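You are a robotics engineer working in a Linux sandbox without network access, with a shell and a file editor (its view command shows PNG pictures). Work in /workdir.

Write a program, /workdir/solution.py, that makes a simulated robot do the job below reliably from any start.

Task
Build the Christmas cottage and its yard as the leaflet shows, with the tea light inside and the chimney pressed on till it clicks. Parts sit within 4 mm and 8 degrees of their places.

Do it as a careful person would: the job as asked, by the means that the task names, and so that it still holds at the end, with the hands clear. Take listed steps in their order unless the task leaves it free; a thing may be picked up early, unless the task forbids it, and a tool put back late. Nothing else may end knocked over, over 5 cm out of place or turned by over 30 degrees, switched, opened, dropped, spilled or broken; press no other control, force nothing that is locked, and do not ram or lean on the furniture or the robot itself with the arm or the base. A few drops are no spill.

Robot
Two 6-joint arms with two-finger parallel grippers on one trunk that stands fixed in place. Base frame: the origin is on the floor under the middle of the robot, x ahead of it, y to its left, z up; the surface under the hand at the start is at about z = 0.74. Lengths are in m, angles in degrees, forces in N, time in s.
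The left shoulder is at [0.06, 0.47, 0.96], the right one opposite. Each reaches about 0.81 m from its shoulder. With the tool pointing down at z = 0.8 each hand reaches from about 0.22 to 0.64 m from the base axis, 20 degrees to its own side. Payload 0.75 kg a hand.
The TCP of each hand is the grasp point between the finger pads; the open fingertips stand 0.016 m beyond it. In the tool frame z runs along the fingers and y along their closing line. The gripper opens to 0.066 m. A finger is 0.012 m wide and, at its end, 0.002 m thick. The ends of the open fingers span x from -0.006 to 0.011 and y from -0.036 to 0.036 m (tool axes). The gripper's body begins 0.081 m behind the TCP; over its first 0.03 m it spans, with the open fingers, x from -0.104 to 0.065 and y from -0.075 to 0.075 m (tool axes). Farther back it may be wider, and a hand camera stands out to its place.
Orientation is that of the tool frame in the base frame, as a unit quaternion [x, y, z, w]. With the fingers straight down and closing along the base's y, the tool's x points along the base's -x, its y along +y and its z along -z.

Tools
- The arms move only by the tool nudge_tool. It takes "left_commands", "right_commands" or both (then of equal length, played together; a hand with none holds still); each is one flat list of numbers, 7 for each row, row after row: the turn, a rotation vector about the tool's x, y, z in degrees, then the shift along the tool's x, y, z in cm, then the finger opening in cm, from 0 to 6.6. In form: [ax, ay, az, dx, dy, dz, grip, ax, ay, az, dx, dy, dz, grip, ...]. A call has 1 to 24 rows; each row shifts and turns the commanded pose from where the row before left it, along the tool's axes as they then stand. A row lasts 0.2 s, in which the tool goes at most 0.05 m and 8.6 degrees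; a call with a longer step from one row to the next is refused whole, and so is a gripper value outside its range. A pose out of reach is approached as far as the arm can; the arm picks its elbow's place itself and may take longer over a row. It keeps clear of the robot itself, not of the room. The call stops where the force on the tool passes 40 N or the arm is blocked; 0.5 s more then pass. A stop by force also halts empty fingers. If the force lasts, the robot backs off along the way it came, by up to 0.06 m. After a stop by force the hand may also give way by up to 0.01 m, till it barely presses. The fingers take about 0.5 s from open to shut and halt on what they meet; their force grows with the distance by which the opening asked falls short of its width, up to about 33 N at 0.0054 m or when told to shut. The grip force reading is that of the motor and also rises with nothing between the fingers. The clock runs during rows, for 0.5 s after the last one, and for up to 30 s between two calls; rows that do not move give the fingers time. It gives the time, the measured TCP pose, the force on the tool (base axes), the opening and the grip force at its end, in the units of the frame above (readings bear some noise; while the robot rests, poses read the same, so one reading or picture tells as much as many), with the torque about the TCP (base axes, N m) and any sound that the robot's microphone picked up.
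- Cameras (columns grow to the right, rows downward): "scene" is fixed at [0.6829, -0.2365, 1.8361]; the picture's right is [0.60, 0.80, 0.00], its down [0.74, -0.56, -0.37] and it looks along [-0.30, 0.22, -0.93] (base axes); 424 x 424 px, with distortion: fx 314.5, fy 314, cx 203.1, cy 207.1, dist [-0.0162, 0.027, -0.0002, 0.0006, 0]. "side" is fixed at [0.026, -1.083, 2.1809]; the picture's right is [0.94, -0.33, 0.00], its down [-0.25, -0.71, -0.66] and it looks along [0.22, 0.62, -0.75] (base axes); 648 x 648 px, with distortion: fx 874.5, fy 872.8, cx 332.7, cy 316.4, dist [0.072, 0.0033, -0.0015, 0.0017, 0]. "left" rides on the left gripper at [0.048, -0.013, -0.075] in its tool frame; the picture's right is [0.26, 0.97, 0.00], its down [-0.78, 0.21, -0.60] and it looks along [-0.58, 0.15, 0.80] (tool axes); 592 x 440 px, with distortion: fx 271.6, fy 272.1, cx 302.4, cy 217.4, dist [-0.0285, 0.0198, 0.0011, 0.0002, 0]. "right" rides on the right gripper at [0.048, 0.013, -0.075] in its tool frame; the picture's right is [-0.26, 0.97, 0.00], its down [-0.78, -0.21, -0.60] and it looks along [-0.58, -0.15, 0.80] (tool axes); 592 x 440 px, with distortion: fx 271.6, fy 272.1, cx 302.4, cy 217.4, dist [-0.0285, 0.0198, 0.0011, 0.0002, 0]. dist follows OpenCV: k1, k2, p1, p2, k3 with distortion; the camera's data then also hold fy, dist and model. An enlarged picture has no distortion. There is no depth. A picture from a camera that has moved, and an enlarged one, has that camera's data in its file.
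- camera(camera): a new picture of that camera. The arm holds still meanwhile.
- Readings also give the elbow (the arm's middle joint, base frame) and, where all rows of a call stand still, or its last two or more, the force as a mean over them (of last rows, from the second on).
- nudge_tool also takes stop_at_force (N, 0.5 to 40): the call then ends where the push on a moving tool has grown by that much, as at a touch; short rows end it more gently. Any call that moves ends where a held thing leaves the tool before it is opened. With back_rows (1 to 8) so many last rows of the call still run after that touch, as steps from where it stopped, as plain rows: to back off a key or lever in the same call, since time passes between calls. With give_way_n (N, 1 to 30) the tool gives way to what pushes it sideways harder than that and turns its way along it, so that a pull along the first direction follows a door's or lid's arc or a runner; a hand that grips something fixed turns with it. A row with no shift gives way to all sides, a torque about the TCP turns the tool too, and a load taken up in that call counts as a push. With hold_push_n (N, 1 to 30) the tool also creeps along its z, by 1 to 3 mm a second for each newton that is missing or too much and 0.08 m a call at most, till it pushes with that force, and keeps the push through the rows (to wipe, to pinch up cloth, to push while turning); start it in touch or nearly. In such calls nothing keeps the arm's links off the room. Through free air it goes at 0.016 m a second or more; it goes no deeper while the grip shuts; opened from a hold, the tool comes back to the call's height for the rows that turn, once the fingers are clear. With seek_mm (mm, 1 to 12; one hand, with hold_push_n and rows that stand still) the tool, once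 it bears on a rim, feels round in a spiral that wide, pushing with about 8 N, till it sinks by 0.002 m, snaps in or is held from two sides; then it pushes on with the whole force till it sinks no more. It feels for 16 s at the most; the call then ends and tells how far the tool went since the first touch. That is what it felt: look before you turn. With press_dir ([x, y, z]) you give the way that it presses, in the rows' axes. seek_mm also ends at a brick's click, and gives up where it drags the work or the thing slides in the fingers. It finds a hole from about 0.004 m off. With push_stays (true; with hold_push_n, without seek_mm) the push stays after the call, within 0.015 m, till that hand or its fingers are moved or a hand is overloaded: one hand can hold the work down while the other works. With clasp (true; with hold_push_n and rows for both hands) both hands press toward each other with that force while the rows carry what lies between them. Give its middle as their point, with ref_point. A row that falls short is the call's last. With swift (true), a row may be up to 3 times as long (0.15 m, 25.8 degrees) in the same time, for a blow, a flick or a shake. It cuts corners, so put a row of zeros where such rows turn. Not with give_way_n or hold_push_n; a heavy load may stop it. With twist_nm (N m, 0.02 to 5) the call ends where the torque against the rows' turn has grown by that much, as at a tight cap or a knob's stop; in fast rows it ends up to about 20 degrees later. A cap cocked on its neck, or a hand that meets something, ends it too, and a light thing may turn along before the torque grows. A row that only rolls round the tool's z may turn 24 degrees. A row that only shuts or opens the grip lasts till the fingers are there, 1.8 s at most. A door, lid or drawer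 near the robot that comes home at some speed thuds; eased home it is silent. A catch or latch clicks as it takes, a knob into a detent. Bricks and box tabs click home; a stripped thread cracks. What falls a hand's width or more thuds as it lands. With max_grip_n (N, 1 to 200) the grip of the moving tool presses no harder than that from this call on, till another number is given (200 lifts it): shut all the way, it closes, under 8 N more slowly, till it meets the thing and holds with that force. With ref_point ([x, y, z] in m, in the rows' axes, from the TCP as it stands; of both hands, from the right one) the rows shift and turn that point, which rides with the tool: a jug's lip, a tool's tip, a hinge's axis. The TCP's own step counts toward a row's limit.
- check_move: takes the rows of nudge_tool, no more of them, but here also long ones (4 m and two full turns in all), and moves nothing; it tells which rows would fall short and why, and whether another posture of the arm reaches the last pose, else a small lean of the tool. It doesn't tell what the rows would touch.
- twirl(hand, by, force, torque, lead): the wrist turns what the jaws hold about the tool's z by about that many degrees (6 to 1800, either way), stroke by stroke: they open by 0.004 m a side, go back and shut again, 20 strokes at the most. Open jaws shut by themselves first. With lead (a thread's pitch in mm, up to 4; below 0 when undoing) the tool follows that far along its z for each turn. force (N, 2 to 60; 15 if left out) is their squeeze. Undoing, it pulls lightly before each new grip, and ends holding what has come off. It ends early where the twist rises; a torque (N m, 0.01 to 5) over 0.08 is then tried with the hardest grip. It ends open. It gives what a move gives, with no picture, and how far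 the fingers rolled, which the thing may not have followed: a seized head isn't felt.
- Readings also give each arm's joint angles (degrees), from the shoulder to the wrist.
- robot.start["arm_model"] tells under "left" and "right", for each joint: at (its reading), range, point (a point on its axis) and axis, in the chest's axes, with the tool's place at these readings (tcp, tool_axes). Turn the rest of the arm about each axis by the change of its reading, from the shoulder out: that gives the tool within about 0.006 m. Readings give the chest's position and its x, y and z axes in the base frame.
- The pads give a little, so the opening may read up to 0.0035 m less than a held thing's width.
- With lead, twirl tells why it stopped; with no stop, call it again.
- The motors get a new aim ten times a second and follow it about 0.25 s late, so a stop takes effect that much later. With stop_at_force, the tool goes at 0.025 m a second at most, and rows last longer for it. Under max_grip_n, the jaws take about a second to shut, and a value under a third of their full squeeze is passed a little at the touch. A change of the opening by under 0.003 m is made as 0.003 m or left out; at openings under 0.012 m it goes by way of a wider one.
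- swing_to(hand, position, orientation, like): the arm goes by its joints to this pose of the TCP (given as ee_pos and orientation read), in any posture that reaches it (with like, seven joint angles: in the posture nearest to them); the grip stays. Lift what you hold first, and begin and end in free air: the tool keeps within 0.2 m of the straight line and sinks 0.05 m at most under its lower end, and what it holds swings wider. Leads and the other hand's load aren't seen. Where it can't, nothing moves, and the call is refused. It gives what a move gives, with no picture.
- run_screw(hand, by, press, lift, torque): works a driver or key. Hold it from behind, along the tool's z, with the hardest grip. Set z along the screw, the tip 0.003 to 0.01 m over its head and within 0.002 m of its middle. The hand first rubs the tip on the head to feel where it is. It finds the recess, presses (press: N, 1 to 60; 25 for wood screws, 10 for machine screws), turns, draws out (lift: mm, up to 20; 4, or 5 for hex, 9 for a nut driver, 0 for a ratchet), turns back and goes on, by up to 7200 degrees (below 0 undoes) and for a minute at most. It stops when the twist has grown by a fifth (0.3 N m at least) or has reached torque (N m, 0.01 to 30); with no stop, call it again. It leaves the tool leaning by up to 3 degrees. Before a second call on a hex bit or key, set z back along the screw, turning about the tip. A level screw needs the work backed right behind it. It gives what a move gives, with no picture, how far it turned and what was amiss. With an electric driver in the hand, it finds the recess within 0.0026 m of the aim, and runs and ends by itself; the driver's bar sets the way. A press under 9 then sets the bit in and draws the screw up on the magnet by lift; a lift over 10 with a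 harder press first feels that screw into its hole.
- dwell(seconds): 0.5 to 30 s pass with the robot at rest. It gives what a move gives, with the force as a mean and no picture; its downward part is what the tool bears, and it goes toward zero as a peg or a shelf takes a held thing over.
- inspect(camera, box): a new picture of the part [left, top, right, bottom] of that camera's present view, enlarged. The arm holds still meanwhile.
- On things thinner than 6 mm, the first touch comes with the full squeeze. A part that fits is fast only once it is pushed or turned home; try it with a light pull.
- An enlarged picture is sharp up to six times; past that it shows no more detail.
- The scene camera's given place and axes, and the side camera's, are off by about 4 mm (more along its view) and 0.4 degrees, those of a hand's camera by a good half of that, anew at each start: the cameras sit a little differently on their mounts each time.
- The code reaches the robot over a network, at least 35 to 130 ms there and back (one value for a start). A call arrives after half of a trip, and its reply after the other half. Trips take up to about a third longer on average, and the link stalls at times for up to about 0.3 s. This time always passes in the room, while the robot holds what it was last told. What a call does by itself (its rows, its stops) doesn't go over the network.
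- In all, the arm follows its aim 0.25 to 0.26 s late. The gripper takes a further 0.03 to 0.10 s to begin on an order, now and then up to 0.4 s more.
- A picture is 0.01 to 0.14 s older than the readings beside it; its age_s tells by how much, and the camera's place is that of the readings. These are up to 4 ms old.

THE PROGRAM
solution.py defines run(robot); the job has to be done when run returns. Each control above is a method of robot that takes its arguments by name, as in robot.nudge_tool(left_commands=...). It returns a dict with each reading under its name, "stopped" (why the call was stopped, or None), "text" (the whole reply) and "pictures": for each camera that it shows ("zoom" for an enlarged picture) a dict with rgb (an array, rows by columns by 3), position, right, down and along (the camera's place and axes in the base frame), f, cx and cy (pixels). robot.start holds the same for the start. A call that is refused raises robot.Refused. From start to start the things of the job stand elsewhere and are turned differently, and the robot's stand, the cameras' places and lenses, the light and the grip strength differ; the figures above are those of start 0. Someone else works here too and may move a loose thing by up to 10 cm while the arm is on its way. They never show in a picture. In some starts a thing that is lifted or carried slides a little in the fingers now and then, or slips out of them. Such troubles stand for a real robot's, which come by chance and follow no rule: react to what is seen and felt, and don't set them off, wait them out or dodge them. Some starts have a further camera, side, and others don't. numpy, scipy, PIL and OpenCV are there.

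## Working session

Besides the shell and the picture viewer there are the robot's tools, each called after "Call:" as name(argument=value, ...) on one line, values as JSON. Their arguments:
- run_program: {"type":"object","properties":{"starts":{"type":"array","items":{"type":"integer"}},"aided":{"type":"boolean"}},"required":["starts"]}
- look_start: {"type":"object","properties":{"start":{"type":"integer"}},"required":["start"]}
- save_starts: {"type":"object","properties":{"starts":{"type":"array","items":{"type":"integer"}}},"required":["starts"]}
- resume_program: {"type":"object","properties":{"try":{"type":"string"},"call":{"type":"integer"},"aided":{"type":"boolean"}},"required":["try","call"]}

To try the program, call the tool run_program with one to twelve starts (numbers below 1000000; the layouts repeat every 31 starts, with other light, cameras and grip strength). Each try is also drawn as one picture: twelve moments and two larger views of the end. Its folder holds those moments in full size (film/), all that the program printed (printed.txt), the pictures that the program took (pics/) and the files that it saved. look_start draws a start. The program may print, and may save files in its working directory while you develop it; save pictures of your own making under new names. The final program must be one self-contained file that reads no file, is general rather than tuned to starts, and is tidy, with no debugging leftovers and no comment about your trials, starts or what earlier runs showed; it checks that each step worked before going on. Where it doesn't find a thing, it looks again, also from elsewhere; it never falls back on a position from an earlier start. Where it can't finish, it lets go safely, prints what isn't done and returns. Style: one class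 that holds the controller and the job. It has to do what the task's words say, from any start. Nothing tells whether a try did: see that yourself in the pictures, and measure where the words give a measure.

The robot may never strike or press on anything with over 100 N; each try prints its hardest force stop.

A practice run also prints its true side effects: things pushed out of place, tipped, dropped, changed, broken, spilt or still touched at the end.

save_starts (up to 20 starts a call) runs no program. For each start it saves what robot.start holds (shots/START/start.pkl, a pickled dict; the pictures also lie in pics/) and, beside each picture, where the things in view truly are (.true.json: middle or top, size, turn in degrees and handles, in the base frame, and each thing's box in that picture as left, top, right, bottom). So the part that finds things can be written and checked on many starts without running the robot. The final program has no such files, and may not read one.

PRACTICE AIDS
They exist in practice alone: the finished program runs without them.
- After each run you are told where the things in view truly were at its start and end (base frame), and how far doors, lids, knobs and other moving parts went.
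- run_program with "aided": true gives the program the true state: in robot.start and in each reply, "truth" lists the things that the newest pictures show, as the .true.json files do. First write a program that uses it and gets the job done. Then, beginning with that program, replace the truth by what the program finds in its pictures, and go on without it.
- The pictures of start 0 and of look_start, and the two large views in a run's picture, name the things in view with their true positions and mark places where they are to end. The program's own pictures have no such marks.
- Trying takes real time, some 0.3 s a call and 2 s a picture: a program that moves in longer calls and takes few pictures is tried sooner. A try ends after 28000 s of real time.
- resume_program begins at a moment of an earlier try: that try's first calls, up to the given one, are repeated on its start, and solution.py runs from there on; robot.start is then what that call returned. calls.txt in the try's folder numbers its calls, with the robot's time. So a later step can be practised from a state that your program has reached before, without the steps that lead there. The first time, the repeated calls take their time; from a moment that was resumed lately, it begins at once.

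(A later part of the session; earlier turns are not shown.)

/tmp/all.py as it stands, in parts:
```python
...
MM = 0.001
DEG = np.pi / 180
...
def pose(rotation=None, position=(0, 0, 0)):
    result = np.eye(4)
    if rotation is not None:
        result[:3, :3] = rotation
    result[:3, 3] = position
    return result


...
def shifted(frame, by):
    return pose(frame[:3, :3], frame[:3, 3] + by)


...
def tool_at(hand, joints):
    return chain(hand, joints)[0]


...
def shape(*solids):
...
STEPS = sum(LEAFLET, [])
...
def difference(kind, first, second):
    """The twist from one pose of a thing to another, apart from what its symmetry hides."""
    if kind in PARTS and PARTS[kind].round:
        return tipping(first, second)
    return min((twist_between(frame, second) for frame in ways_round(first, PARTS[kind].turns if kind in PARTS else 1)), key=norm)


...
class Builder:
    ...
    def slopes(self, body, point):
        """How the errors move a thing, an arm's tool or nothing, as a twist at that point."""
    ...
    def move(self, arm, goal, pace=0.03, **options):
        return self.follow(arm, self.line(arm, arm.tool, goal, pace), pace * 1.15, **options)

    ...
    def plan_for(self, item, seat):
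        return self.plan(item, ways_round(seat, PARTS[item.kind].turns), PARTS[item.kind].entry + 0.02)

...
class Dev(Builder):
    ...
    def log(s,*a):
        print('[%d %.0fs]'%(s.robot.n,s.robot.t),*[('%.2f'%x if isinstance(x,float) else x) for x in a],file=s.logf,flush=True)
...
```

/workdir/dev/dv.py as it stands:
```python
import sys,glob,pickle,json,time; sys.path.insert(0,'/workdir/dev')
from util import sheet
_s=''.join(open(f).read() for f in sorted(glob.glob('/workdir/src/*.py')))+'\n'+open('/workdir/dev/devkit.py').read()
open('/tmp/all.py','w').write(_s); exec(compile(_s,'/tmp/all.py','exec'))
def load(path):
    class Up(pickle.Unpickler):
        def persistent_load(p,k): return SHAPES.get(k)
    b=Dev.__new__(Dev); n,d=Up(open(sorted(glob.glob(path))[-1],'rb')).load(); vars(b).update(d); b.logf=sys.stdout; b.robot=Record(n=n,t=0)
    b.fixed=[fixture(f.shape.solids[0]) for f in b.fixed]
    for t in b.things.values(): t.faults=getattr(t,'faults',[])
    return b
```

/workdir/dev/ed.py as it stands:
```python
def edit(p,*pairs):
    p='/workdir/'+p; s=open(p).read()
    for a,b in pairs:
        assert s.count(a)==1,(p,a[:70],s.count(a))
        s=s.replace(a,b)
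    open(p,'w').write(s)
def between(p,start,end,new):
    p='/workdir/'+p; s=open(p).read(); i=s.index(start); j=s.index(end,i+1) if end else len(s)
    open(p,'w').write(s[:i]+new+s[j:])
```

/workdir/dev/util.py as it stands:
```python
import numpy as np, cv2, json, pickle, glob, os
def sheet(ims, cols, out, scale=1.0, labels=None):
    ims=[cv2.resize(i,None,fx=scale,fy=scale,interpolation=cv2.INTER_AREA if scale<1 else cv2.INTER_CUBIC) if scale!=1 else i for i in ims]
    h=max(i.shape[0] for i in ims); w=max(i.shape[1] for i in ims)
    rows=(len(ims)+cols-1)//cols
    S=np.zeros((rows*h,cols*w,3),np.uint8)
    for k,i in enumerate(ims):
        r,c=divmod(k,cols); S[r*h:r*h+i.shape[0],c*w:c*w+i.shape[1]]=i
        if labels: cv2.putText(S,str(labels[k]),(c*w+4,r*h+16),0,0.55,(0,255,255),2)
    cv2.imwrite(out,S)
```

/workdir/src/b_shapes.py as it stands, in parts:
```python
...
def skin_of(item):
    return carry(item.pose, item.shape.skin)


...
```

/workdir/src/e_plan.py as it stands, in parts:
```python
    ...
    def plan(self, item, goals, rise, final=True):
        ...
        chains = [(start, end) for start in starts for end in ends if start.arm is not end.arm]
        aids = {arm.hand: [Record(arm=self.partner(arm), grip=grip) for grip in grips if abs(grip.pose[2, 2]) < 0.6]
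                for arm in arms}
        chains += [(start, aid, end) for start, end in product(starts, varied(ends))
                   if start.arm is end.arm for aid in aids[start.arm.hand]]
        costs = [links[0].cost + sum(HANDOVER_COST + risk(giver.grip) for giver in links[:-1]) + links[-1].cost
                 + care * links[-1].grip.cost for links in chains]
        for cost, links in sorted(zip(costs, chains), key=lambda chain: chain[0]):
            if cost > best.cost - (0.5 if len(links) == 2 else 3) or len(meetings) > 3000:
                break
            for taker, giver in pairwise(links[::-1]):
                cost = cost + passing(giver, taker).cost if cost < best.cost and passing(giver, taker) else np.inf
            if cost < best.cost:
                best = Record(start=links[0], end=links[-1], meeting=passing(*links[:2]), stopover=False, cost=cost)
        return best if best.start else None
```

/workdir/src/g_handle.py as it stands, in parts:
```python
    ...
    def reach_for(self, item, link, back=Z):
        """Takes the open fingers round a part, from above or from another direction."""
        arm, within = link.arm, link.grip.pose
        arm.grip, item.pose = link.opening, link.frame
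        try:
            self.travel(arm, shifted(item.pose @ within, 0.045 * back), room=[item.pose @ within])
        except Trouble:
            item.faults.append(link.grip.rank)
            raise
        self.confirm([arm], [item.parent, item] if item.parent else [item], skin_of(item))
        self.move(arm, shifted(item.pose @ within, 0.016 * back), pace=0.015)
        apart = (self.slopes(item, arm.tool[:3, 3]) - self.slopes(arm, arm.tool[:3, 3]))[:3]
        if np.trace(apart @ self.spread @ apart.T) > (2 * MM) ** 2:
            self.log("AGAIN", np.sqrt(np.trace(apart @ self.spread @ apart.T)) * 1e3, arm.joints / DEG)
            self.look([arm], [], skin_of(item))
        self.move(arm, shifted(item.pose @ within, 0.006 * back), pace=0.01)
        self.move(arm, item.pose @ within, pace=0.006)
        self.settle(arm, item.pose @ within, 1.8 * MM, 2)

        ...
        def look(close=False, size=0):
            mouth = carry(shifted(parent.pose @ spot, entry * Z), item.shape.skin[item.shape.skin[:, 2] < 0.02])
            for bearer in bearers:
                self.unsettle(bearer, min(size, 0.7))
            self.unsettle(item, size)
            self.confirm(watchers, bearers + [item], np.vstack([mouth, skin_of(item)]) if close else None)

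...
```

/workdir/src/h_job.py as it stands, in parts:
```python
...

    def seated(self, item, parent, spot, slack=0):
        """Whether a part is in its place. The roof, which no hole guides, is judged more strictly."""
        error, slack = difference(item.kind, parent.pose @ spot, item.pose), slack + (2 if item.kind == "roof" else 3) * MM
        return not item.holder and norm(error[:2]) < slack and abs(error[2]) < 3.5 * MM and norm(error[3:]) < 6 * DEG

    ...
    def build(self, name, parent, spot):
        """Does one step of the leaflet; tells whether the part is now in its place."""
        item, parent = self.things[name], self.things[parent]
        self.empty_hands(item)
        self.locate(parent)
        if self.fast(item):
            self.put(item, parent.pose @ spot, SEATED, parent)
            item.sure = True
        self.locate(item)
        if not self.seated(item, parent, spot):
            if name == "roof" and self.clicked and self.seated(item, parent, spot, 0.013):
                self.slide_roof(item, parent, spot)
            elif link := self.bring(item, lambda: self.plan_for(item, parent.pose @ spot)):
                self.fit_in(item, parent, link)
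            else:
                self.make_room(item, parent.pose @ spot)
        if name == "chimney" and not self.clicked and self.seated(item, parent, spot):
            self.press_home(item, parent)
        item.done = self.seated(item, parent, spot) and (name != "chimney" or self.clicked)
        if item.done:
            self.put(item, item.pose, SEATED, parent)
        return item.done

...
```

Call:
run_program(starts=[62,63,64,65,66,67,68,76])

```text
start 62: the program ran to its end; ended at 1554 s after 944 calls; force stops 0; side effects: none; picture: runs/040_start62/film.png
truly, at the start (base frame, m): snowy yard base middle [0.517, 0.042, 0.752], turned 83.0 degrees; grooved corner post middle [0.345, 0.439, 0.785], turned -78.0 degrees; grooved corner post middle [0.359, 0.375, 0.785], turned -78.0 degrees; grooved corner post middle [0.372, 0.31, 0.785], turned -78.0 degrees; grooved corner post middle [0.386, 0.246, 0.785], turned -78.0 degrees; door wall middle [0.411, 0.417, 0.793], turned -78.0 degrees; window wall middle [0.438, 0.29, 0.793], turned -78.0 degrees; gable wall middle [0.466, 0.449, 0.812], turned -78.0 degrees; gable wall middle [0.539, 0.465, 0.812], turned -78.0 degrees; battery tea light middle [0.337, -0.191, 0.776], turned 23.0 degrees; cottage roof middle [0.572, 0.305, 0.794], turned 96.0 degrees; picket fence middle [0.353, -0.359, 0.77], turned -94.0 degrees; picket fence middle [0.408, -0.362, 0.77], turned -94.0 degrees; green brush tree middle [0.564, -0.208, 0.804], turned -94.0 degrees; pink brush tree middle [0.621, -0.221, 0.78], turned 84.0 degrees; red brush tree middle [0.328, -0.433, 0.788], turned 95.0 degrees
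truly, at the end (base frame, m): snowy yard base middle [0.369, 0.043, 0.752], turned 83.0 degrees; grooved corner post middle [0.291, -0.001, 0.787], turned -6.0 degrees; grooved corner post middle [0.303, 0.104, 0.787], turned -97.0 degrees; grooved corner post middle [0.377, 0.096, 0.787], turned 174.0 degrees; grooved corner post middle [0.365, -0.01, 0.787], turned 83.0 degrees; door wall middle [0.371, 0.043, 0.795], turned 84.0 degrees; window wall middle [0.297, 0.051, 0.795], turned -96.0 degrees; gable wall middle [0.34, 0.1, 0.814], turned 174.0 degrees; gable wall middle [0.328, -0.005, 0.814], turned 174.0 degrees; battery tea light middle [0.335, 0.048, 0.778], turned -20.0 degrees; cottage roof middle [0.334, 0.047, 0.859], turned -97.0 degrees; picket fence middle [0.461, 0.091, 0.772], turned -97.0 degrees; picket fence middle [0.448, -0.024, 0.772], turned -97.0 degrees; green brush tree middle [0.296, -0.052, 0.806], turned -95.0 degrees; pink brush tree middle [0.377, -0.058, 0.788], turned -140.0 degrees; red brush tree middle [0.326, 0.152, 0.796], turned 37.0 degrees
The cottage and its yard are built.

start 63: the program ran to its end; ended at 1872 s after 1135 calls; force stops 0; side effects: none; picture: runs/040_start63/film.png
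truly, at the start (base frame, m): snowy yard base middle [0.471, 0.074, 0.752], turned -87.0 degrees; grooved corner post middle [0.297, 0.483, 0.785], turned -83.0 degrees; grooved corner post middle [0.306, 0.417, 0.785], turned -83.0 degrees; grooved corner post middle [0.314, 0.352, 0.785], turned -83.0 degrees; grooved corner post middle [0.322, 0.286, 0.785], turned -83.0 degrees; door wall middle [0.361, 0.456, 0.793], turned -83.0 degrees; window wall middle [0.378, 0.327, 0.793], turned -83.0 degrees; gable wall middle [0.418, 0.483, 0.812], turned -83.0 degrees; gable wall middle [0.492, 0.493, 0.812], turned -83.0 degrees; battery tea light middle [0.362, -0.214, 0.776], turned 61.0 degrees; cottage roof middle [0.491, 0.316, 0.794], turned -83.0 degrees; picket fence middle [0.315, -0.315, 0.77], turned -90.0 degrees; picket fence middle [0.37, -0.315, 0.77], turned -90.0 degrees; green brush tree middle [0.676, -0.337, 0.754], turned -133.0 degrees; pink brush tree middle [0.644, -0.255, 0.753], turned -33.0 degrees; red brush tree middle [0.496, -0.387, 0.788], turned -89.0 degrees
truly, at the end (base frame, m): snowy yard base middle [0.371, 0.036, 0.752], turned -88.0 degrees; grooved corner post middle [0.441, 0.092, 0.787], turned -178.0 degrees; grooved corner post middle [0.445, -0.014, 0.788], turned 92.0 degrees; grooved corner post middle [0.371, -0.017, 0.788], turned 2.0 degrees; grooved corner post middle [0.367, 0.089, 0.788], turned -88.0 degrees; door wall middle [0.369, 0.037, 0.795], turned 93.0 degrees; window wall middle [0.443, 0.04, 0.795], turned 92.0 degrees; gable wall middle [0.407, -0.016, 0.814], turned -178.0 degrees; gable wall middle [0.403, 0.091, 0.814], turned -178.0 degrees; cottage roof middle [0.405, 0.038, 0.859],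 turned 92.0 degrees; picket fence middle [0.288, -0.025, 0.772], turned 92.0 degrees; picket fence middle [0.283, 0.091, 0.772], turned 92.0 degrees; green brush tree middle [0.429, 0.142, 0.806], turned -85.0 degrees; pink brush tree middle [0.347, 0.135, 0.788], turned -166.0 degrees; red brush tree middle [0.43, -0.064, 0.796], turned -144.0 degrees; little lamp post middle [0.322, 0.07, 0.796], turned 101.0 degrees
The cottage and its yard are built.

start 64: the program ran to its end; ended at 1507 s after 935 calls; force stops 0; side effects: none; picture: runs/040_start64/film.png
truly, at the start (base frame, m): snowy yard base middle [0.502, 0.036, 0.752], turned -98.0 degrees; grooved corner post middle [0.371, 0.456, 0.785], turned -92.0 degrees; grooved corner post middle [0.369, 0.39, 0.785], turned -92.0 degrees; grooved corner post middle [0.366, 0.324, 0.785], turned -92.0 degrees; grooved corner post middle [0.363, 0.258, 0.785], turned -92.0 degrees; door wall middle [0.43, 0.419, 0.793], turned -92.0 degrees; window wall middle [0.424, 0.289, 0.793], turned -92.0 degrees; gable wall middle [0.491, 0.436, 0.812], turned -92.0 degrees; gable wall middle [0.566, 0.433, 0.812], turned -92.0 degrees; battery tea light middle [0.387, -0.227, 0.776], turned -94.0 degrees; cottage roof middle [0.572, 0.292, 0.794], turned -13.0 degrees; picket fence middle [0.332, -0.347, 0.77], turned -93.0 degrees; picket fence middle [0.387, -0.351, 0.77], turned -93.0 degrees; green brush tree middle [0.541, -0.194, 0.804], turned -93.0 degrees; pink brush tree middle [0.383, -0.439, 0.78], turned -83.0 degrees; red brush tree middle [0.593, -0.293, 0.788], turned 102.0 degrees
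truly, at the end (base frame, m): snowy yard base middle [0.368, 0.043, 0.752], turned -98.0 degrees; grooved corner post middle [0.447, 0.085, 0.787], turned 172.0 degrees; grooved corner post middle [0.432, -0.02, 0.787], turned 82.0 degrees; grooved corner post middle [0.359, -0.009, 0.787], turned -9.0 degrees; grooved corner post middle [0.374, 0.096, 0.787], turned -98.0 degrees; door wall middle [0.367, 0.044, 0.795], turned -98.0 degrees; window wall middle [0.44, 0.032, 0.795], turned 82.0 degrees; gable wall middle [0.395, -0.015, 0.814], turned -9.0 degrees; gable wall middle [0.41, 0.091, 0.814], turned 171.0 degrees; battery tea light middle [0.403, 0.038, 0.778], turned 22.0 degrees; cottage roof middle [0.403, 0.038, 0.859], turned -98.0 degrees; picket fence middle [0.275, -0.002, 0.772], turned 82.0 degrees; picket fence middle [0.292, 0.113, 0.772], turned -98.0 degrees; green brush tree middle [0.445, 0.136, 0.806], turned -111.0 degrees; pink brush tree middle [0.363, 0.145, 0.788], turned 102.0 degrees; red brush tree middle [0.408, -0.067, 0.796], turned -156.0 degrees
The cottage and its yard are built.

start 65: the program ran to its end; ended at 1527 s after 950 calls; force stops 0; side effects: none; picture: runs/040_start65/film.png
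truly, at the start (base frame, m): snowy yard base middle [0.431, 0.007, 0.752], turned -174.0 degrees; grooved corner post middle [0.369, 0.397, 0.785], turned -86.0 degrees; grooved corner post middle [0.374, 0.331, 0.785], turned -86.0 degrees; grooved corner post middle [0.379, 0.265, 0.785], turned -86.0 degrees; grooved corner post middle [0.384, 0.2, 0.785], turned -86.0 degrees; door wall middle [0.431, 0.367, 0.793], turned -86.0 degrees; window wall middle [0.441, 0.237, 0.793], turned -86.0 degrees; gable wall middle [0.49, 0.391, 0.812], turned -86.0 degrees; gable wall middle [0.564, 0.397, 0.812], turned -86.0 degrees; battery tea light middle [0.311, -0.218, 0.765], turned 53.0 degrees; cottage roof middle [0.559, 0.243, 0.794], turned 148.0 degrees; picket fence middle [0.365, -0.365, 0.77], turned -90.0 degrees; picket fence middle [0.42, -0.365, 0.77], turned -90.0 degrees; green brush tree middle [0.565, -0.2, 0.804], turned -90.0 degrees; pink brush tree middle [0.7, -0.335, 0.753], turned 89.0 degrees; red brush tree middle [0.577, -0.437, 0.788], turned -56.0 degrees
truly, at the end (base frame, m): snowy yard base middle [0.377, 0.043, 0.752], turned -176.0 degrees; grooved corner post middle [0.436, -0.025, 0.787], turned 94.0 degrees; grooved corner post middle [0.33, -0.033, 0.787], turned 4.0 degrees; grooved corner post middle [0.324, 0.041, 0.787], turned -86.0 degrees; grooved corner post middle [0.43, 0.049, 0.787], turned -176.0 degrees; door wall middle [0.378, 0.044, 0.795], turned 4.0 degrees; window wall middle [0.384, -0.028, 0.795], turned 4.0 degrees; gable wall middle [0.327, 0.003, 0.814], turned 94.0 degrees; gable wall middle [0.433, 0.011, 0.814], turned 94.0 degrees; battery tea light middle [0.38, 0.008, 0.778], turned -129.0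 degrees; cottage roof middle [0.381, 0.007, 0.859], turned -176.0 degrees; picket fence middle [0.313, 0.124, 0.772], turned -176.0 degrees; picket fence middle [0.429, 0.134, 0.772], turned -176.0 degrees; green brush tree middle [0.485, -0.011, 0.806], turned 50.0 degrees; pink brush tree middle [0.475, 0.071, 0.788], turned 50.0 degrees; red brush tree middle [0.279, -0.02, 0.796], turned -132.0 degrees
The cottage and its yard are built.

start 66: the program ran to its end; ended at 1381 s after 862 calls; force stops 0; side effects: none; picture: runs/040_start66/film.png
truly, at the start (base frame, m): snowy yard base middle [0.48, 0.028, 0.752], turned -11.0 degrees; grooved corner post middle [0.354, 0.412, 0.785], turned -85.0 degrees; grooved corner post middle [0.359, 0.346, 0.785], turned -85.0 degrees; grooved corner post middle [0.365, 0.28, 0.785], turned -85.0 degrees; grooved corner post middle [0.37, 0.215, 0.785], turned -85.0 degrees; door wall middle [0.417, 0.382, 0.793], turned -85.0 degrees; window wall middle [0.427, 0.252, 0.793], turned -85.0 degrees; gable wall middle [0.475, 0.407, 0.812], turned -85.0 degrees; gable wall middle [0.549, 0.413, 0.812], turned -85.0 degrees; battery tea light middle [0.303, -0.303, 0.765], turned -4.0 degrees; cottage roof middle [0.559, 0.276, 0.794], turned -15.0 degrees; picket fence middle [0.359, -0.38, 0.77], turned -89.0 degrees; picket fence middle [0.414, -0.379, 0.77], turned -89.0 degrees; green brush tree middle [0.614, -0.268, 0.798], turned 9.0 degrees; pink brush tree middle [0.558, -0.297, 0.786], turned -89.0 degrees; red brush tree middle [0.583, -0.552, 0.754], turned -55.0 degrees
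truly, at the end (base frame, m): snowy yard base middle [0.373, 0.04, 0.752], turned -7.0 degrees; grooved corner post middle [0.329, 0.118, 0.787], turned -97.0 degrees; grooved corner post middle [0.435, 0.105, 0.787], turned 173.0 degrees; grooved corner post middle [0.425, 0.032, 0.787], turned 83.0 degrees; grooved corner post middle [0.32, 0.045, 0.787], turned -7.0 degrees; door wall middle [0.374, 0.038, 0.795], turned -7.0 degrees; window wall middle [0.383, 0.111, 0.795], turned 173.0 degrees; gable wall middle [0.43, 0.068, 0.814], turned 83.0 degrees; gable wall middle [0.325, 0.082, 0.814], turned 83.0 degrees; battery tea light middle [0.377, 0.075, 0.778], turned -172.0 degrees; cottage roof middle [0.378, 0.075, 0.859], turned 172.0 degrees; picket fence middle [0.42, -0.052, 0.772], turned 173.0 degrees; picket fence middle [0.305, -0.037, 0.772], turned 173.0 degrees; green brush tree middle [0.279, 0.115, 0.806], turned 81.0 degrees; pink brush tree middle [0.271, 0.033, 0.788], turned -174.0 degrees; red brush tree middle [0.482, 0.082, 0.796], turned 109.0 degrees
The cottage and its yard are built.

start 67: the program ran to its end; ended at 1746 s after 987 calls; force stops 0; side effects: none; picture: runs/040_start67/film.png
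truly, at the start (base frame, m): snowy yard base middle [0.519, 0.016, 0.752], turned -91.0 degrees; grooved corner post middle [0.364, 0.452, 0.785], turned -95.0 degrees; grooved corner post middle [0.359, 0.386, 0.785], turned -95.0 degrees; grooved corner post middle [0.353, 0.32, 0.785], turned -95.0 degrees; grooved corner post middle [0.348, 0.254, 0.785], turned -95.0 degrees; door wall middle [0.421, 0.412, 0.793], turned -95.0 degrees; window wall middle [0.41, 0.282, 0.793], turned -95.0 degrees; gable wall middle [0.483, 0.427, 0.812], turned -95.0 degrees; gable wall middle [0.557, 0.42, 0.812], turned -95.0 degrees; battery tea light middle [0.286, -0.382, 0.759], turned 100.0 degrees; cottage roof middle [0.552, 0.271, 0.794], turned -74.0 degrees; picket fence middle [0.359, -0.378, 0.77], turned -91.0 degrees; picket fence middle [0.414, -0.379, 0.77], turned -91.0 degrees; green brush tree middle [0.587, -0.121, 0.775], turned 110.0 degrees; pink brush tree middle [0.559, -0.3, 0.786], turned -91.0 degrees; red brush tree middle [0.618, -0.312, 0.788], turned -166.0 degrees
truly, at the end (base frame, m): snowy yard base middle [0.375, 0.041, 0.752], turned -91.0 degrees; grooved corner post middle [0.448, 0.093, 0.787], turned 179.0 degrees; grooved corner post middle [0.446, -0.013, 0.787], turned 89.0 degrees; grooved corner post middle [0.372, -0.012, 0.787], turned 0.0 degrees; grooved corner post middle [0.374, 0.094, 0.787], turned -91.0 degrees; door wall middle [0.373, 0.041, 0.795], turned -91.0 degrees; window wall middle [0.447, 0.04, 0.795], turned 89.0 degrees; gable wall middle [0.41, -0.013, 0.814], turned -1.0 degrees; gable wall middle [0.41, 0.093, 0.814], turned 179.0 degrees; battery tea light middle [0.41, 0.04, 0.778], turned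 -43.0 degrees; cottage roof middle [0.41, 0.04, 0.859], turned -90.0 degrees; picket fence middle [0.288, -0.015, 0.772], turned 89.0 degrees; picket fence middle [0.29, 0.101, 0.772], turned 89.0 degrees; green brush tree middle [0.439, 0.142, 0.806], turned -131.0 degrees; pink brush tree middle [0.357, 0.141, 0.788], turned -176.0 degrees; red brush tree middle [0.428, -0.063, 0.796], turned -44.0 degrees
The cottage and its yard are built.

start 68: the program ran to its end; ended at 1382 s after 884 calls; force stops 0; side effects: none; picture: runs/040_start68/film.png
truly, at the start (base frame, m): snowy yard base middle [0.508, -0.007, 0.752], turned 13.0 degrees; grooved corner post middle [0.395, 0.451, 0.785], turned -108.0 degrees; grooved corner post middle [0.374, 0.388, 0.785], turned -108.0 degrees; grooved corner post middle [0.354, 0.325, 0.785], turned -108.0 degrees; grooved corner post middle [0.333, 0.263, 0.785], turned -108.0 degrees; door wall middle [0.441, 0.399, 0.793], turned -108.0 degrees; window wall middle [0.4, 0.275, 0.793], turned -108.0 degrees; gable wall middle [0.504, 0.399, 0.812], turned -108.0 degrees; gable wall middle [0.575, 0.376, 0.812], turned -108.0 degrees; battery tea light middle [0.508, -0.377, 0.776], turned -93.0 degrees; cottage roof middle [0.5, 0.217, 0.794], turned -4.0 degrees; picket fence middle [0.401, -0.386, 0.77], turned -84.0 degrees; picket fence middle [0.456, -0.38, 0.77], turned -84.0 degrees; green brush tree middle [0.584, -0.201, 0.804], turned -84.0 degrees; pink brush tree middle [0.592, -0.286, 0.786], turned -84.0 degrees; red brush tree middle [0.608, -0.439, 0.788], turned 41.0 degrees
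truly, at the end (base frame, m): snowy yard base middle [0.379, 0.011, 0.752], turned 18.0 degrees; grooved corner post middle [0.307, 0.063, 0.787], turned -73.0 degrees; grooved corner post middle [0.408, 0.096, 0.787], turned -163.0 degrees; grooved corner post middle [0.43, 0.025, 0.788], turned 108.0 degrees; grooved corner post middle [0.329, -0.007, 0.788], turned 18.0 degrees; door wall middle [0.38, 0.009, 0.795], turned -162.0 degrees; window wall middle [0.358, 0.079, 0.795], turned 18.0 degrees; gable wall middle [0.318, 0.027, 0.814], turned 107.0 degrees; battery tea light middle [0.369, 0.045, 0.778], turned -55.0 degrees; cottage roof middle [0.37, 0.045, 0.859], turned 18.0 degrees; picket fence middle [0.461, -0.054, 0.772], turned 18.0 degrees; picket fence middle [0.35, -0.088, 0.772], turned 18.0 degrees; green brush tree middle [0.262, 0.039, 0.806], turned -98.0 degrees; pink brush tree middle [0.29, -0.038, 0.788], turned -117.0 degrees; red brush tree middle [0.461, 0.095, 0.797], turned 18.0 degrees; little lamp post middle [0.361, -0.045, 0.797], turned 170.0 degrees
Not in place: roof.

start 76: the program ran to its end; ended at 1826 s after 1099 calls; force stops 0; side effects: cottage chimney on the floor; picture: runs/040_start76/film.png
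truly, at the start (base frame, m): snowy yard base middle [0.461, 0.028, 0.752], turned 87.0 degrees; grooved corner post middle [0.341, 0.414, 0.785], turned -90.0 degrees; grooved corner post middle [0.341, 0.348, 0.785], turned -90.0 degrees; grooved corner post middle [0.341, 0.282, 0.785], turned -90.0 degrees; grooved corner post middle [0.342, 0.216, 0.785], turned -90.0 degrees; door wall middle [0.401, 0.379, 0.793], turned -90.0 degrees; window wall middle [0.402, 0.249, 0.793], turned -90.0 degrees; gable wall middle [0.461, 0.399, 0.812], turned -90.0 degrees; gable wall middle [0.536, 0.4, 0.812], turned -90.0 degrees; battery tea light middle [0.308, -0.264, 0.765], turned -43.0 degrees; cottage roof middle [0.512, 0.263, 0.794], turned -90.0 degrees; picket fence middle [0.357, -0.351, 0.77], turned -94.0 degrees; picket fence middle [0.412, -0.355, 0.77], turned -94.0 degrees; green brush tree middle [0.526, -0.108, 0.782], turned -109.0 degrees; pink brush tree middle [0.688, -0.32, 0.753], turned -91.0 degrees; red brush tree middle [0.593, -0.438, 0.788], turned 12.0 degrees
truly, at the end (base frame, m): snowy yard base middle [0.371, 0.031, 0.752], turned 87.0 degrees; grooved corner post middle [0.296, -0.017, 0.787], turned -4.0 degrees; grooved corner post middle [0.302, 0.088, 0.787], turned -94.0 degrees; grooved corner post middle [0.376, 0.084, 0.787], turned 176.0 degrees; grooved corner post middle [0.369, -0.022, 0.787], turned 87.0 degrees; door wall middle [0.372, 0.031, 0.795], turned 87.0 degrees; window wall middle [0.299, 0.036, 0.795], turned -93.0 degrees; gable wall middle [0.338, 0.086, 0.814], turned 177.0 degrees; gable wall middle [0.332, -0.02, 0.814], turned 177.0 degrees; battery tea light middle [0.336, 0.033, 0.778],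 turned -148.0 degrees; cottage roof middle [0.335, 0.033, 0.859], turned -94.0 degrees; picket fence middle [0.357, -0.352, 0.77], turned -94.0 degrees; picket fence middle [0.412, -0.355, 0.77], turned -94.0 degrees; green brush tree middle [0.437, -0.504, 0.754], turned -19.0 degrees; pink brush tree middle [0.688, -0.32, 0.753], turned -91.0 degrees; red brush tree middle [0.593, -0.438, 0.788], turned 12.0 degrees
Stopped: the chimney can't be found.
Not in place: chimney, green tree, pink tree, red tree, snowman, lamp, fence 1, fence 2.
```

```bash
cd /workdir; grep -c AGAIN runs/040*/log.txt; grep -n "===== chimney" -A 32 runs/040_start76/log.txt | cut -c1-220 | head -44
```

```text
runs/040_start62/log.txt:1
runs/040_start63/log.txt:0
runs/040_start64/log.txt:0
runs/040_start65/log.txt:0
runs/040_start66/log.txt:0
runs/040_start67/log.txt:0
runs/040_start68/log.txt:0
runs/040_start76/log.txt:1
293:[524 853s] ===== chimney 1188s real
294-[524 853s] PLAN chimney 3.1s start right 90/r0 3.44 end right 90/r0 1.15  = 9.2
295-[529 874s]   see#150 r sur 3.2 boar:159/159(11.4) chim:139/153(13.8) !pink tree:0.41
296-[530 876s] AGAIN 4.41 [27.62 63.48 35.21 -4.8  86.15 86.41]
297-[532 876s]   see#151 r sur 2.4 boar:165/169(3.6) pink:30/56(4.4) chim:144/176(4.5) 
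298-[535 880s] closed chimney 18.80 21.00 [ 0.85 -0.    0.68  0.    0.11 -0.  ]
299-[537 884s] PLAN chimney 0.0s start right 90/r0 0.00 end right 90/r0 1.05  = 5.6
300-[542 907s]   reply ['heard: thud', 'stopped in row 19 (right hand): the held thing left the tool; the commanded pose is now the measured one'] [-0.6, 0.9, -0.3] [-0.2, -3.7, 0.9]
301-[542 907s] TROUBLE the chimney slipped out of the fingers
302-[544 910s]   doubt
303-[549 927s]   see#152 l sur 1.1 base:80/80(0.8) boar:20/20(0.9) rack:32/32(0.9) 
304-[553 938s]   see#153 l sur 1.5 base:141/143(1.0) 
305-[556 938s] PIN#154 chimney False [334.93  35.41 755.45] tilt 0 0.26/0.04/0.00 0.35/0.04/0.00
306-[563 947s]   see#155 s sur 1.5 base:345/345(0.1) boar:275/275(0.4) ~fenc2:15/35(0.2) rack:302/302(0.6) !fence 1:0.47
307-[563 947s]   see#156 l sur 0.6 base:59/71(0.7) rack:172/172(0.7) 
308-[563 947s]   see#157 r sur 1.1 base:49/61(2.9) boar:94/94(2.1) ~fenc2:27/55(2.4) 
309-[570 958s]   see#158 s sur 1.1 base:329/329(0.1) boar:275/275(0.1) ~fenc1:12/28(0.0) ~fenc2:16/34(0.0) rack:297/298(0.1) 
310-[570 958s]   see#159 l sur 1.1 base:139/141(0.6) boar:55/56(0.9) snow:15/28(0.8) rack:94/94(0.5) 
311-[570 958s]   see#160 r sur 1.1 base:34/35(0.8) boar:93/93(1.0) 
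312-[577 966s]   see#161 s sur 0.8 base:346/346(0.1) boar:231/231(0.1) rack:224/225(0.0) 
313-[577 966s]   see#162 l sur 0.8 base:51/51(0.4) rack:101/101(0.6) 
314-[577 966s]   see#163 r sur 1.4 base:65/88(1.0) boar:88/88(0.5) 
315-[580 976s]   see#164 l sur 0.8 rack:116/116(0.6) 
316-[583 981s]   see#165 l sur 0.8 rack:119/119(0.8) 
317-[586 981s] PIN#166 chimney False [279.4  359.47 756.98] tilt 44 0.35/1000.00/0.09
318-[594 995s]   see#167 s sur 0.8 base:346/346(0.1) boar:275/275(0.0) ~fenc1:11/27(0.0) rack:302/303(0.1) 
319-[594 995s]   see#168 l sur 0.8 rack:156/156(0.9) 
320-[594 995s]   see#169 r sur 0.5 boar:62/62(0.5) 
321-[601 1005s]   see#170 s sur 0.6 base:346/346(0.1) boar:262/262(0.1) fenc2:20/39(0.0) rack:302/302(0.0) !fence 1:0.44
322-[601 1005s]   see#171 l sur 0.2 rack:74/74(0.2) 
323-[601 1005s]   see#172 r sur 1.1 boar:106/107(1.0) 
324-[608 1018s]   see#173 s sur 0.6 base:346/346(0.1) boar:275/275(0.0) ~fenc2:17/36(0.0) rack:302/302(0.0) !fence 1:0.45
325-[608 1018s]   see#174 l sur 0.4 base:59/72(0.1) rack:173/173(0.1) 
```

```bash
cd /workdir && grep -n "TROUBLE" runs/040_start6*/log.txt | cut -c1-150; grep -n "===== review" -A 60 runs/040_start68/log.txt | grep -v "REVIEW [^r]" | cut -c1-220 | head -40; grep -h "REVIEW roof" runs/0{38,40}*/log.txt | cut -c1-100
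```

```text
runs/040_start63/log.txt:539:[994 1634s] TROUBLE the fence 1 sits badly in the fingers
485:[840 1283s] ===== review
486-[844 1295s]   see#239 l sur 2.2 base:210/211(0.9) 
487-[850 1314s]   see#240 r sur 1.1 base:207/209(0.2) 
497-[850 1314s] REVIEW roof 0.79 [ 3.32  1.15 -0.3   0.01 -0.21  0.93]
501-[850 1314s] REVIEW red tree -1.00 [ 0.29  0.13 -0.68 -0.09 -0.28  0.  ]
506-[850 1314s] ===== roof 1860s real
507-[850 1314s] PLAN chimney 0.0s start left 10/r0 0.01 end left 10/r0 0.01  = 0.1
508-[856 1332s]   see#241 l sur 2.1 base:163/165(0.8) boar:44/44(0.7) roof:409/443(0.7) 
509-[865 1344s] SLIDE [-2.45 -1.08 -0.  ] [ 0.21 -0.35  1.32 -0.06  0.11 -0.12]
510-[869 1348s]   see#242 l sur 1.0 base:168/170(0.3) boar:54/54(0.5) roof:427/434(1.3) 
511-[869 1348s] HOME [ 1.17  0.33 -0.04 -0.02  0.22  0.77] [-0.16 -0.17  0.26 -0.32  0.04  0.  ]
512:[869 1348s] ===== review
513-[873 1355s]   see#243 l sur 1.0 base:202/205(0.3) 
514-[879 1371s]   see#244 r sur 0.8 base:207/211(0.4) 
524-[879 1371s] REVIEW roof 0.79 [ 2.25  0.57 -0.31  0.04 -0.22  0.95]
528-[879 1371s] REVIEW red tree -1.00 [ 0.21  0.12 -0.83 -0.05 -0.5   0.  ]
533-[879 1371s] GAVE UP ['roof']
[950 1608s] REVIEW roof 0.97 [ 1.62  0.36 -0.95 -0.08  1.32  0.13]
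[1012 1628s] REVIEW roof 0.98 [ 0.58  0.74 -1.   -0.21  1.29 -0.01]
[921 1548s] REVIEW roof 0.98 [ 1.47  0.52 -1.11  0.22  1.07  0.02]
[867 1424s] REVIEW roof 0.97 [ 2.01 -0.16  0.02  0.12 -0.21  0.27]
[894 1480s] REVIEW roof 0.89 [ 1.12  0.28  0.06  0.14 -0.27  0.06]
[900 1503s] REVIEW roof 0.99 [-0.12  0.21 -0.88  0.16  1.2   0.21]
[1034 1774s] REVIEW roof 0.83 [ 0.23 -0.37 -0.11  0.12 -0.39 -0.05]
[991 1698s] REVIEW roof 0.99 [-0.56 -0.1  -0.13  0.17 -0.23  0.11]
[939 1541s] REVIEW roof 0.98 [ 0.2  -0.44 -0.01  0.03 -0.35 -0.05]
[1130 1860s] REVIEW roof 0.97 [ 0.02  0.34 -1.41  0.19  1.71  0.39]
[930 1495s] REVIEW roof 0.97 [ 1.17  0.97 -0.93  0.36  0.77  0.73]
[919 1458s] REVIEW roof 0.87 [ 2.7  -0.91  0.15 -0.18 -0.07  0.09]
[945 1515s] REVIEW roof 0.88 [ 1.54 -1.06  0.11 -0.18 -0.11 -0.1 ]
[857 1369s] REVIEW roof 0.92 [ 1.7  -0.2   0.12  0.15 -0.07 -0.47]
[911 1600s] REVIEW roof 0.98 [ 0.85  0.21 -0.97  0.41  1.01  1.07]
[982 1733s] REVIEW roof 0.97 [ 0.5   0.09 -1.11  0.23  1.61  0.89]
[850 1314s] REVIEW roof 0.79 [ 3.32  1.15 -0.3   0.01 -0.21  0.93]
[879 1371s] REVIEW roof 0.79 [ 2.25  0.57 -0.31  0.04 -0.22  0.95]
```

```bash
cd /workdir/dev && cat > t89.py <<'E'
from dv import *
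b=load('/workdir/runs/040_start76/cp_end*')
print(b.fixed[0].shape.solids[0].low)
for m in b.moves:
    if 536<=m[-1]<=542:
        for q in m[2][::6]: print(m[-1],(q/DEG).round(),(tool_at(m[0],q)[:3,3]*1e3).round())
        print('  end',(tool_at(m[0],m[4])[:3,3]*1e3).round(),tool_at(m[0],m[4])[:3,2],tool_at(m[0],m[4])[:3,1])
E
python t89.py; cd ..; grep -h "left the tool\|slipped out" runs/0{25,27,28,29,30,32,33,38,40}*/log.txt | grep -c slipped; grep -H -B3 "left the tool" runs/0{28,30,32,33,38,40}*/log.txt | grep "closed\|left the tool\|passed" | cut -c6-110
```

```text
[ 0.27 -0.58  0.71]
536 [27. 66. 30. -4. 88. 86.] [ 588. -221.  794.]
536 [27. 63. 29. -4. 90. 86.] [ 593. -220.  837.]
  end [ 583. -224.  799.] [-0.05 -0.11 -0.99] [ 0.85  0.51 -0.1 ]
537 [27. 62. 28. -5. 91. 86.] [ 591. -221.  847.]
  end [ 582. -224.  823.] [-0.05 -0.11 -0.99] [ 0.85  0.51 -0.1 ]
539 [ 58.  35.  57.  -2.  92. 142.] [335.  42. 962.]
539 [ 53.  23.  68.  -1.  91. 122.] [ 344.  102. 1003.]
539 [ 47.  12.  80.   0.  90. 101.] [ 340.  165. 1034.]
539 [42. -0. 92.  1. 89. 80.] [ 323.  227. 1052.]
539 [ 37. -12. 103.   3.  88.  59.] [ 296.  284. 1059.]
539 [ 31. -24. 115.   4.  86.  39.] [ 261.  334. 1052.]
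  end [ 242.  355. 1040.] [-0.01 -0.07 -1.  ] [-0.    1.   -0.07]
541 [27. 61. 25. -5. 96. 85.] [ 588. -222.  879.]
541 [ 27.  47.  30.  -5. 106.  84.] [ 551. -240.  991.]
541 [ 39.  48.  34. -23. 106.  90.] [ 517. -196.  978.]
541 [ 54.  48.  44. -45. 103.  97.] [ 476. -138.  976.]
541 [ 68.  47.  54. -68.  99. 104.] [417. -63. 994.]
541 [ 81.  51.  62. -86.  96. 112.] [341.  12. 982.]
  end [341.  11. 960.] [ 0.96 -0.3  -0.02] [ 0.29  0.96 -0.02]
59
028_start33/log.txt:[76 170s]   reply ['stopped in row 9 (left hand): the held thing left the tool; the c
028_start33/log.txt:[86 186s]   reply ['stopped in row 13 (left hand): the held thing left the tool; the 
028_start35/log.txt:[79 151s]   reply ['stopped in row 13 (left hand): the held thing left the tool; the 
028_start36/log.txt:[72 159s]   reply ['stopped in row 8 (left hand): the held thing left the tool; the c
028_start36/log.txt:[82 173s]   reply ['stopped in row 9 (left hand): the held thing left the tool; the c
028_start37/log.txt-[470 739s] closed roof 13.20 14.00 [-0.16  0.   -0.55  0.   -0.11 -0.  ]
028_start37/log.txt:[473 745s]   reply ['stopped in row 5 (left hand): the held thing left the tool; the 
028_start43/log.txt:[70 148s]   reply ['stopped in row 8 (left hand): the held thing left the tool; the c
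028_start43/log.txt:[80 164s]   reply ['stopped in row 14 (left hand): the held thing left the tool; the 
028_start7/log.txt:[79 156s]   reply ['stopped in row 10 (left hand): the held thing left the tool; the c
028_start7/log.txt:[89 171s]   reply ['stopped in row 9 (left hand): the held thing left the tool; the co
028_start7/log.txt-[432 713s] closed door wall 2.70 4.00 [ 0.75 -0.    0.07 -0.   -0.06  0.  ]
028_start7/log.txt:[437 732s]   reply ['heard: thud', 'stopped in row 19 (left hand): the held thing left
030_start19/log.txt:[71 148s]   reply ['stopped in row 13 (right hand): the held thing left the tool; the
030_start19/log.txt-[722 1198s] closed pink tree 13.30 14.00 [-0.38  0.    0.82 -0.   -0.24 -0.  ]
030_start19/log.txt:[723 1200s]   reply ['heard: thud', 'stopped in row 5 (right hand): the held thing le
032_start19/log.txt:[70 152s]   reply ['stopped in row 14 (right hand): the held thing left the tool; the
032_start50/log.txt:[184 345s]   reply ['stopped in row 14 (right hand): the held thing left the tool; th
032_start54/log.txt:[92 204s]   reply ['stopped in row 17 (right hand): the held thing left the tool; the
032_start7/log.txt:[70 146s]   reply ['stopped in row 19 (left hand): the held thing left the tool; the c
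033_start28/log.txt-[607 1020s] closed green tree 25.80 25.00 [-0.23 -0.    0.18 -0.   -0.15  0.  ]
033_start28/log.txt:[608 1022s]   reply ['stopped in row 6 (right hand): the held thing left the tool; th
040_start76/log.txt-[535 880s] closed chimney 18.80 21.00 [ 0.85 -0.    0.68  0.    0.11 -0.  ]
040_start76/log.txt:[542 907s]   reply ['heard: thud', 'stopped in row 19 (right hand): the held thing le
```

```bash
cd /workdir; grep -H "PLAN chimney\|closed chimney" runs/0{32,33,38,40}*/log.txt | grep -B1 closed | grep -v "^--" | sed -E 's/runs.([0-9]+)_start([0-9]+).log.txt:\[[0-9 s]+\]/\1 \2/' | awk '/PLAN/{p=$7" "$8" "$14" "$15} /closed/{print $1,$2,p,$5,$6}' | column -c 200; sed -n 538,543p runs/040_start76/calls.txt; dev/show /tmp/a.png 1 440 runs/040_start76/see/151.jpg
```

```text
538 891.0 s nudge_tool
539 894.0 s nudge_tool
540 899.6 s nudge_tool
541 902.2 s nudge_tool
542 907.3 s nudge_tool
543 909.4 s nudge_toolbash: column: command not found
```

View /tmp/a.png

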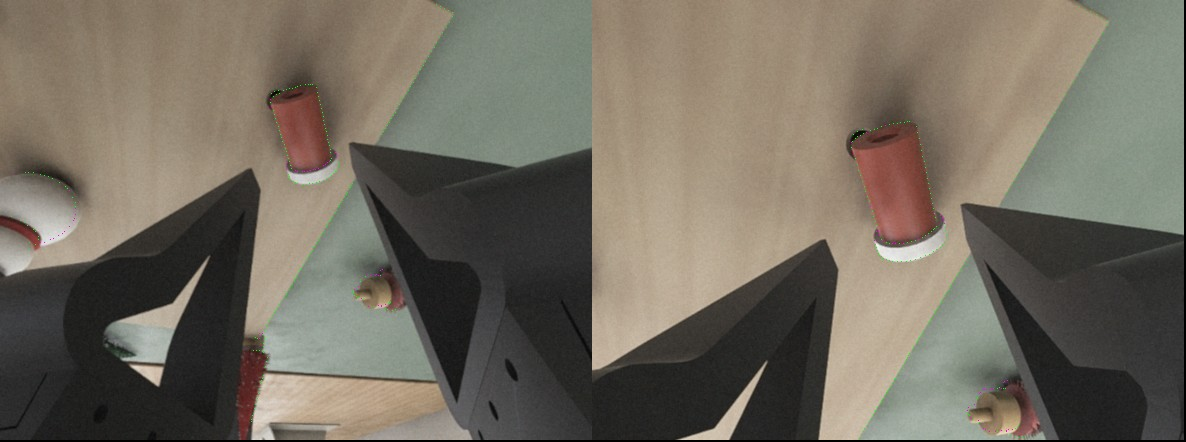

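```bash
cd /workdir; grep -H "PLAN chimney\|closed chimney" runs/0{32,33,38,40}*/log.txt | grep -B1 closed | grep -v "^--" | sed -E 's/runs.([0-9]+)_start([0-9]+).log.txt:\[[0-9 s]+\]/\1 \2/' | awk '/PLAN/{p=$7" "$8" "$14" "$15} /closed/{print $1,$2,p,$5,$6}' | paste - - - ; grep -n '"chimney"' src/b_shapes.py; grep -n "def fingers" -A 14 src/b_shapes.py;  grep -n 'fingertip"' src/b_shapes.py
```

```text
032 16 right 75/r0 = 4.9 19.50 21.00	032 19 right 0/r3 meet 59/r1 30.20 31.00	032 19 right 0/r3 meet 59/r1 15.80 17.00
032 20 right 59/r0 = 2.8 19.50 21.00	032 21 right 75/r0 = 4.6 19.70 21.00	032 47 right 75/r0 = 4.9 19.50 21.00
032 50 right 0/r3 meet 59/r1 30.30 31.00	032 50 right 0/r3 meet 59/r1 15.90 17.00	032 54 right 59/r0 = 3.5 19.40 21.00
032 7 right 63/r3 meet 59/r1 30.30 31.00	032 7 right 63/r3 meet 59/r1 16.00 17.00	033 24 right 59/r1 = 4.1 16.00 17.00
033 26 right 45/r0 = 2.3 19.60 21.00	033 28 right -135/r2 meet 10/r0 15.90 17.00	033 28 right -134/r2 meet 10/r0 19.50 21.00
033 30 right 75/r0 = 4.6 19.50 21.00	038 112 right 0/r3 meet 52/r1 30.30 31.00	038 112 right 0/r3 meet 52/r1 15.90 17.00
038 122 right 150/r2 meet 20/r0 15.80 17.00	038 122 right 150/r2 meet 20/r0 19.50 21.00	038 38 right 63/r3 meet 52/r1 30.40 31.00
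038 38 right 63/r3 meet 52/r1 16.80 17.00	038 48 right 135/r2 meet 10/r0 15.50 17.00	038 48 right 135/r2 meet 10/r0 19.40 21.00
038 51 right 59/r0 = 3.0 19.50 21.00	038 56 right -150/r2 meet 10/r0 15.90 17.00	038 56 right -149/r2 meet 10/r0 19.50 21.00
038 58 right 45/r0 = 3.4 19.60 21.00	040 62 right 90/r0 = 6.8 19.60 21.00	040 63 right 135/r2 = 4.1 15.80 17.00
040 63 right 52/r0 = 3.8 19.50 21.00	040 64 right 90/r2 meet 20/r0 15.60 17.00	040 64 right 89/r2 meet 20/r0 19.30 21.00
040 65 right 59/r0 = 7.0 19.20 21.00	040 66 right 90/r2 meet 20/r0 15.70 17.00	040 66 right 90/r2 meet 20/r0 19.40 21.00
040 67 right 45/r0 = 2.0 19.50 21.00	040 68 right 75/r0 = 4.1 19.50 21.00	040 76 right 90/r0 = 9.2 18.80 21.00
188:    "chimney": shape(lathe("brick", [(8.5, 0), (8.5, 26.5)]), lathe("snow", [(10.5, 26.5), (10.5, 31)]),
218:def fingers(tool, opening):
219-    return [thing("finger", tool @ pose(None, Y * opening / 2)),
220-            thing("other finger", tool @ pose(None, -Y * opening / 2))]
221-
222-
223-def arm_things(hand, tool, opening):
224-    """The fingers, the palm, the forearm and the camera of an arm whose tool is there."""
225-    wrist = tool[:3, 3] - HAND * tool[:3, 2]
226-    joints = joints_for(hand, tool)
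227-    elbow = shoulder(hand) if joints is None else chain(hand, joints)[1][2]
228-    return fingers(tool, opening) + [thing("palm", tool), thing("forearm", pose(tip_over(Z, unit(wrist - elbow)), wrist)),
229-                                     thing("lens", tool)]
230-
231-
232-def skin_of(item):
155:    "fingertip": fingertip(1), "other fingertip": fingertip(-1),
```

```bash
cd /workdir; grep -n '"tea light"' -A2 src/b_shapes.py | cut -c1-200; sed -n 90,140p /tmp/tri.txt | grep -A1 "===" | grep -v "^--" | cut -c1-120 | paste - -
cat > /tmp/e.py <<'E'
import sys; sys.path.insert(0,'/workdir/dev')
from ed import *
edit('src/g_handle.py',
('''        self.move(arm, shifted(item.pose @ within, 0.016 * back), pace=0.015)
        apart = (self.slopes(item, arm.tool[:3, 3]) - self.slopes(arm, arm.tool[:3, 3]))[:3]
        if np.trace(apart @ self.spread @ apart.T) > (2 * MM) ** 2:
            self.log("AGAIN", np.sqrt(np.trace(apart @ self.spread @ apart.T)) * 1e3, arm.joints / DEG)
            self.look([arm], [], skin_of(item))
        self.move(arm, shifted(item.pose @ within, 0.006 * back), pace=0.01)
        self.move(arm, item.pose @ within, pace=0.006)
''','''        for distance, pace in ((0.016, 0.015), (0.006, 0.01), (0, 0.006)):
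            self.move(arm, shifted(item.pose @ within, distance * back), pace)
            apart = (self.slopes(item, arm.tool[:3, 3]) - self.slopes(arm, arm.tool[:3, 3]))[:3]
            if np.trace(apart @ self.spread @ apart.T) > (2 * MM) ** 2:
                self.log("AGAIN", np.sqrt(np.trace(apart @ self.spread @ apart.T)) * 1e3, arm.joints / DEG)
                self.look([arm], [], skin_of(item))
'''),
('''"""Takes the open fingers round a part, from above or from another direction."""''','''"""Takes the open fingers round a part, from above or from another direction; while in doubt, it looks again."""'''))
edit('src/h_job.py',
('''    def seated(self, item, parent, spot, slack=0):
        """Whether a part is in its place. The roof, which no hole guides, is judged more strictly."""
        error, slack = difference(item.kind, parent.pose @ spot, item.pose), slack + (2 if item.kind == "roof" else 3) * MM
''','''    def seated(self, item, parent, spot, slack=3 * MM):
        """Whether a part is in its place."""
        error = difference(item.kind, parent.pose @ spot, item.pose)
'''),
('''        """Does one step of the leaflet; tells whether the part is now in its place."""
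        item, parent = self.things[name], self.things[parent]
''','''        """Does one step of the leaflet; tells whether the part is now in its place.

        The roof, which no hole guides, is judged more strictly.
        """
        item, parent, slack = self.things[name], self.things[parent], (2 if name == "roof" else 3) * MM
'''),
('''        if not self.seated(item, parent, spot):
            if name == "roof" and self.clicked and self.seated(item, parent, spot, 0.013):''','''        if not self.seated(item, parent, spot, slack):
            if name == "roof" and self.clicked and self.seated(item, parent, spot, 0.015):'''),
('item.done = self.seated(item, parent, spot) and','item.done = self.seated(item, parent, spot, slack) and'))
edit('src/e_plan.py',(' or len(meetings) > 3000:',' or len(meetings) > (3000 if kind.round else 12000):'))
E
python /tmp/e.py; cd dev; export OMP_NUM_THREADS=1; cat pl.py | head -30
```

```text
190:    "tea light": shape(lathe("wax", [(19, 0), (19, 18)]),
191-                       lathe("flame", [(3, 18), (4.3, 24), (1, 36)], sides=12)),
192-    "green tree": tree("green", 17.6, 105), "red tree": tree("red", 15.8, 85), "pink tree": tree("pink", 15.6, 68),
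=== 229 window wall near 370	window wall [478.37 245.68 793.  ] axis [0. 0. 1.] seat [465.54 -43.8  760.  ]
=== 240 pink tree near 370	pink tree [ 783.18 -159.72  752.46] axis [ 0.95 -0.17 -0.28] seat [444.41 167.19 760.  ]
=== 241 red tree near 323	red tree [767.93 -53.26 753.18] axis [ 0.96  0.11 -0.24] seat [527.23 125.39 760.  ]
=== 242 window wall near 323	window wall [485.61 284.53 793.  ] axis [0. 0. 1.] seat [440.59 -30.26 760.  ]
=== 252 red tree near 323	red tree [ 765.69 -130.94  753.18] axis [ 0.95 -0.19 -0.24] seat [322.    -9.32 760.  ]
=== 259 tea light near 323	tea light [666.16 -50.28 765.83] axis [0.61 0.15 0.78] seat [442.87  51.97 760.  ]
from dv import *
def why(b,name,parent,spot):
    it=b.things[name]; kind=PARTS[it.kind]; seat=b.things[parent].pose@spot
    print(name,middle_of(it)*1e3,'axis',it.pose[:3,2],'seat',seat[:3,3]*1e3)
    for arm in b.arms.values():
        for what,frames,rise in (('take',ways_round(it.pose,kind.turns if kind.round else 1),.04),('set',ways_round(seat,kind.turns),kind.entry+.02)):
            r=[(l.cost,np.degrees(np.arctan2(-g.pose[2,0],-g.pose[2,2])),g.rank) for g in kind.grips for l in [b.easiest(arm,it,frames,g,rise,12)] if l]
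            print(' ',arm.hand,what,len(r),[('%.1f %d r%d'%x) for x in sorted(r)[:8]])
if __name__=='__main__':
    b=load(sys.argv[1]); 
    for n,p,s in STEPS:
        if n==sys.argv[2]: why(b,n,p,s)
```

```bash
cd /workdir/dev; cat > t90.py <<'E'
from dv import *
import time
for arg in sys.argv[1:]:
    s,n=arg.split(':'); p=sorted(glob.glob('/tmp/mc/%s_*.pkl'%s),key=lambda p:int(p[:-4].split('_')[-1]))[-1]
    b=load(p); st=next(x for x in STEPS if x[0]==n); t=time.time(); print(s,end=' ')
    b.plan_for(b.things[n],b.things[st[1]].pose@st[2])
E
export OMP_NUM_THREADS=1; python t90.py "191:window wall" "223:window wall" "229:window wall" "242:window wall"
```

```text
191 [0 0s] PLAN window wall 3.1s none
223 [0 0s] PLAN window wall 2.1s none
229 [0 0s] PLAN window wall 3.3s none
242 [0 0s] PLAN window wall 2.6s none
```

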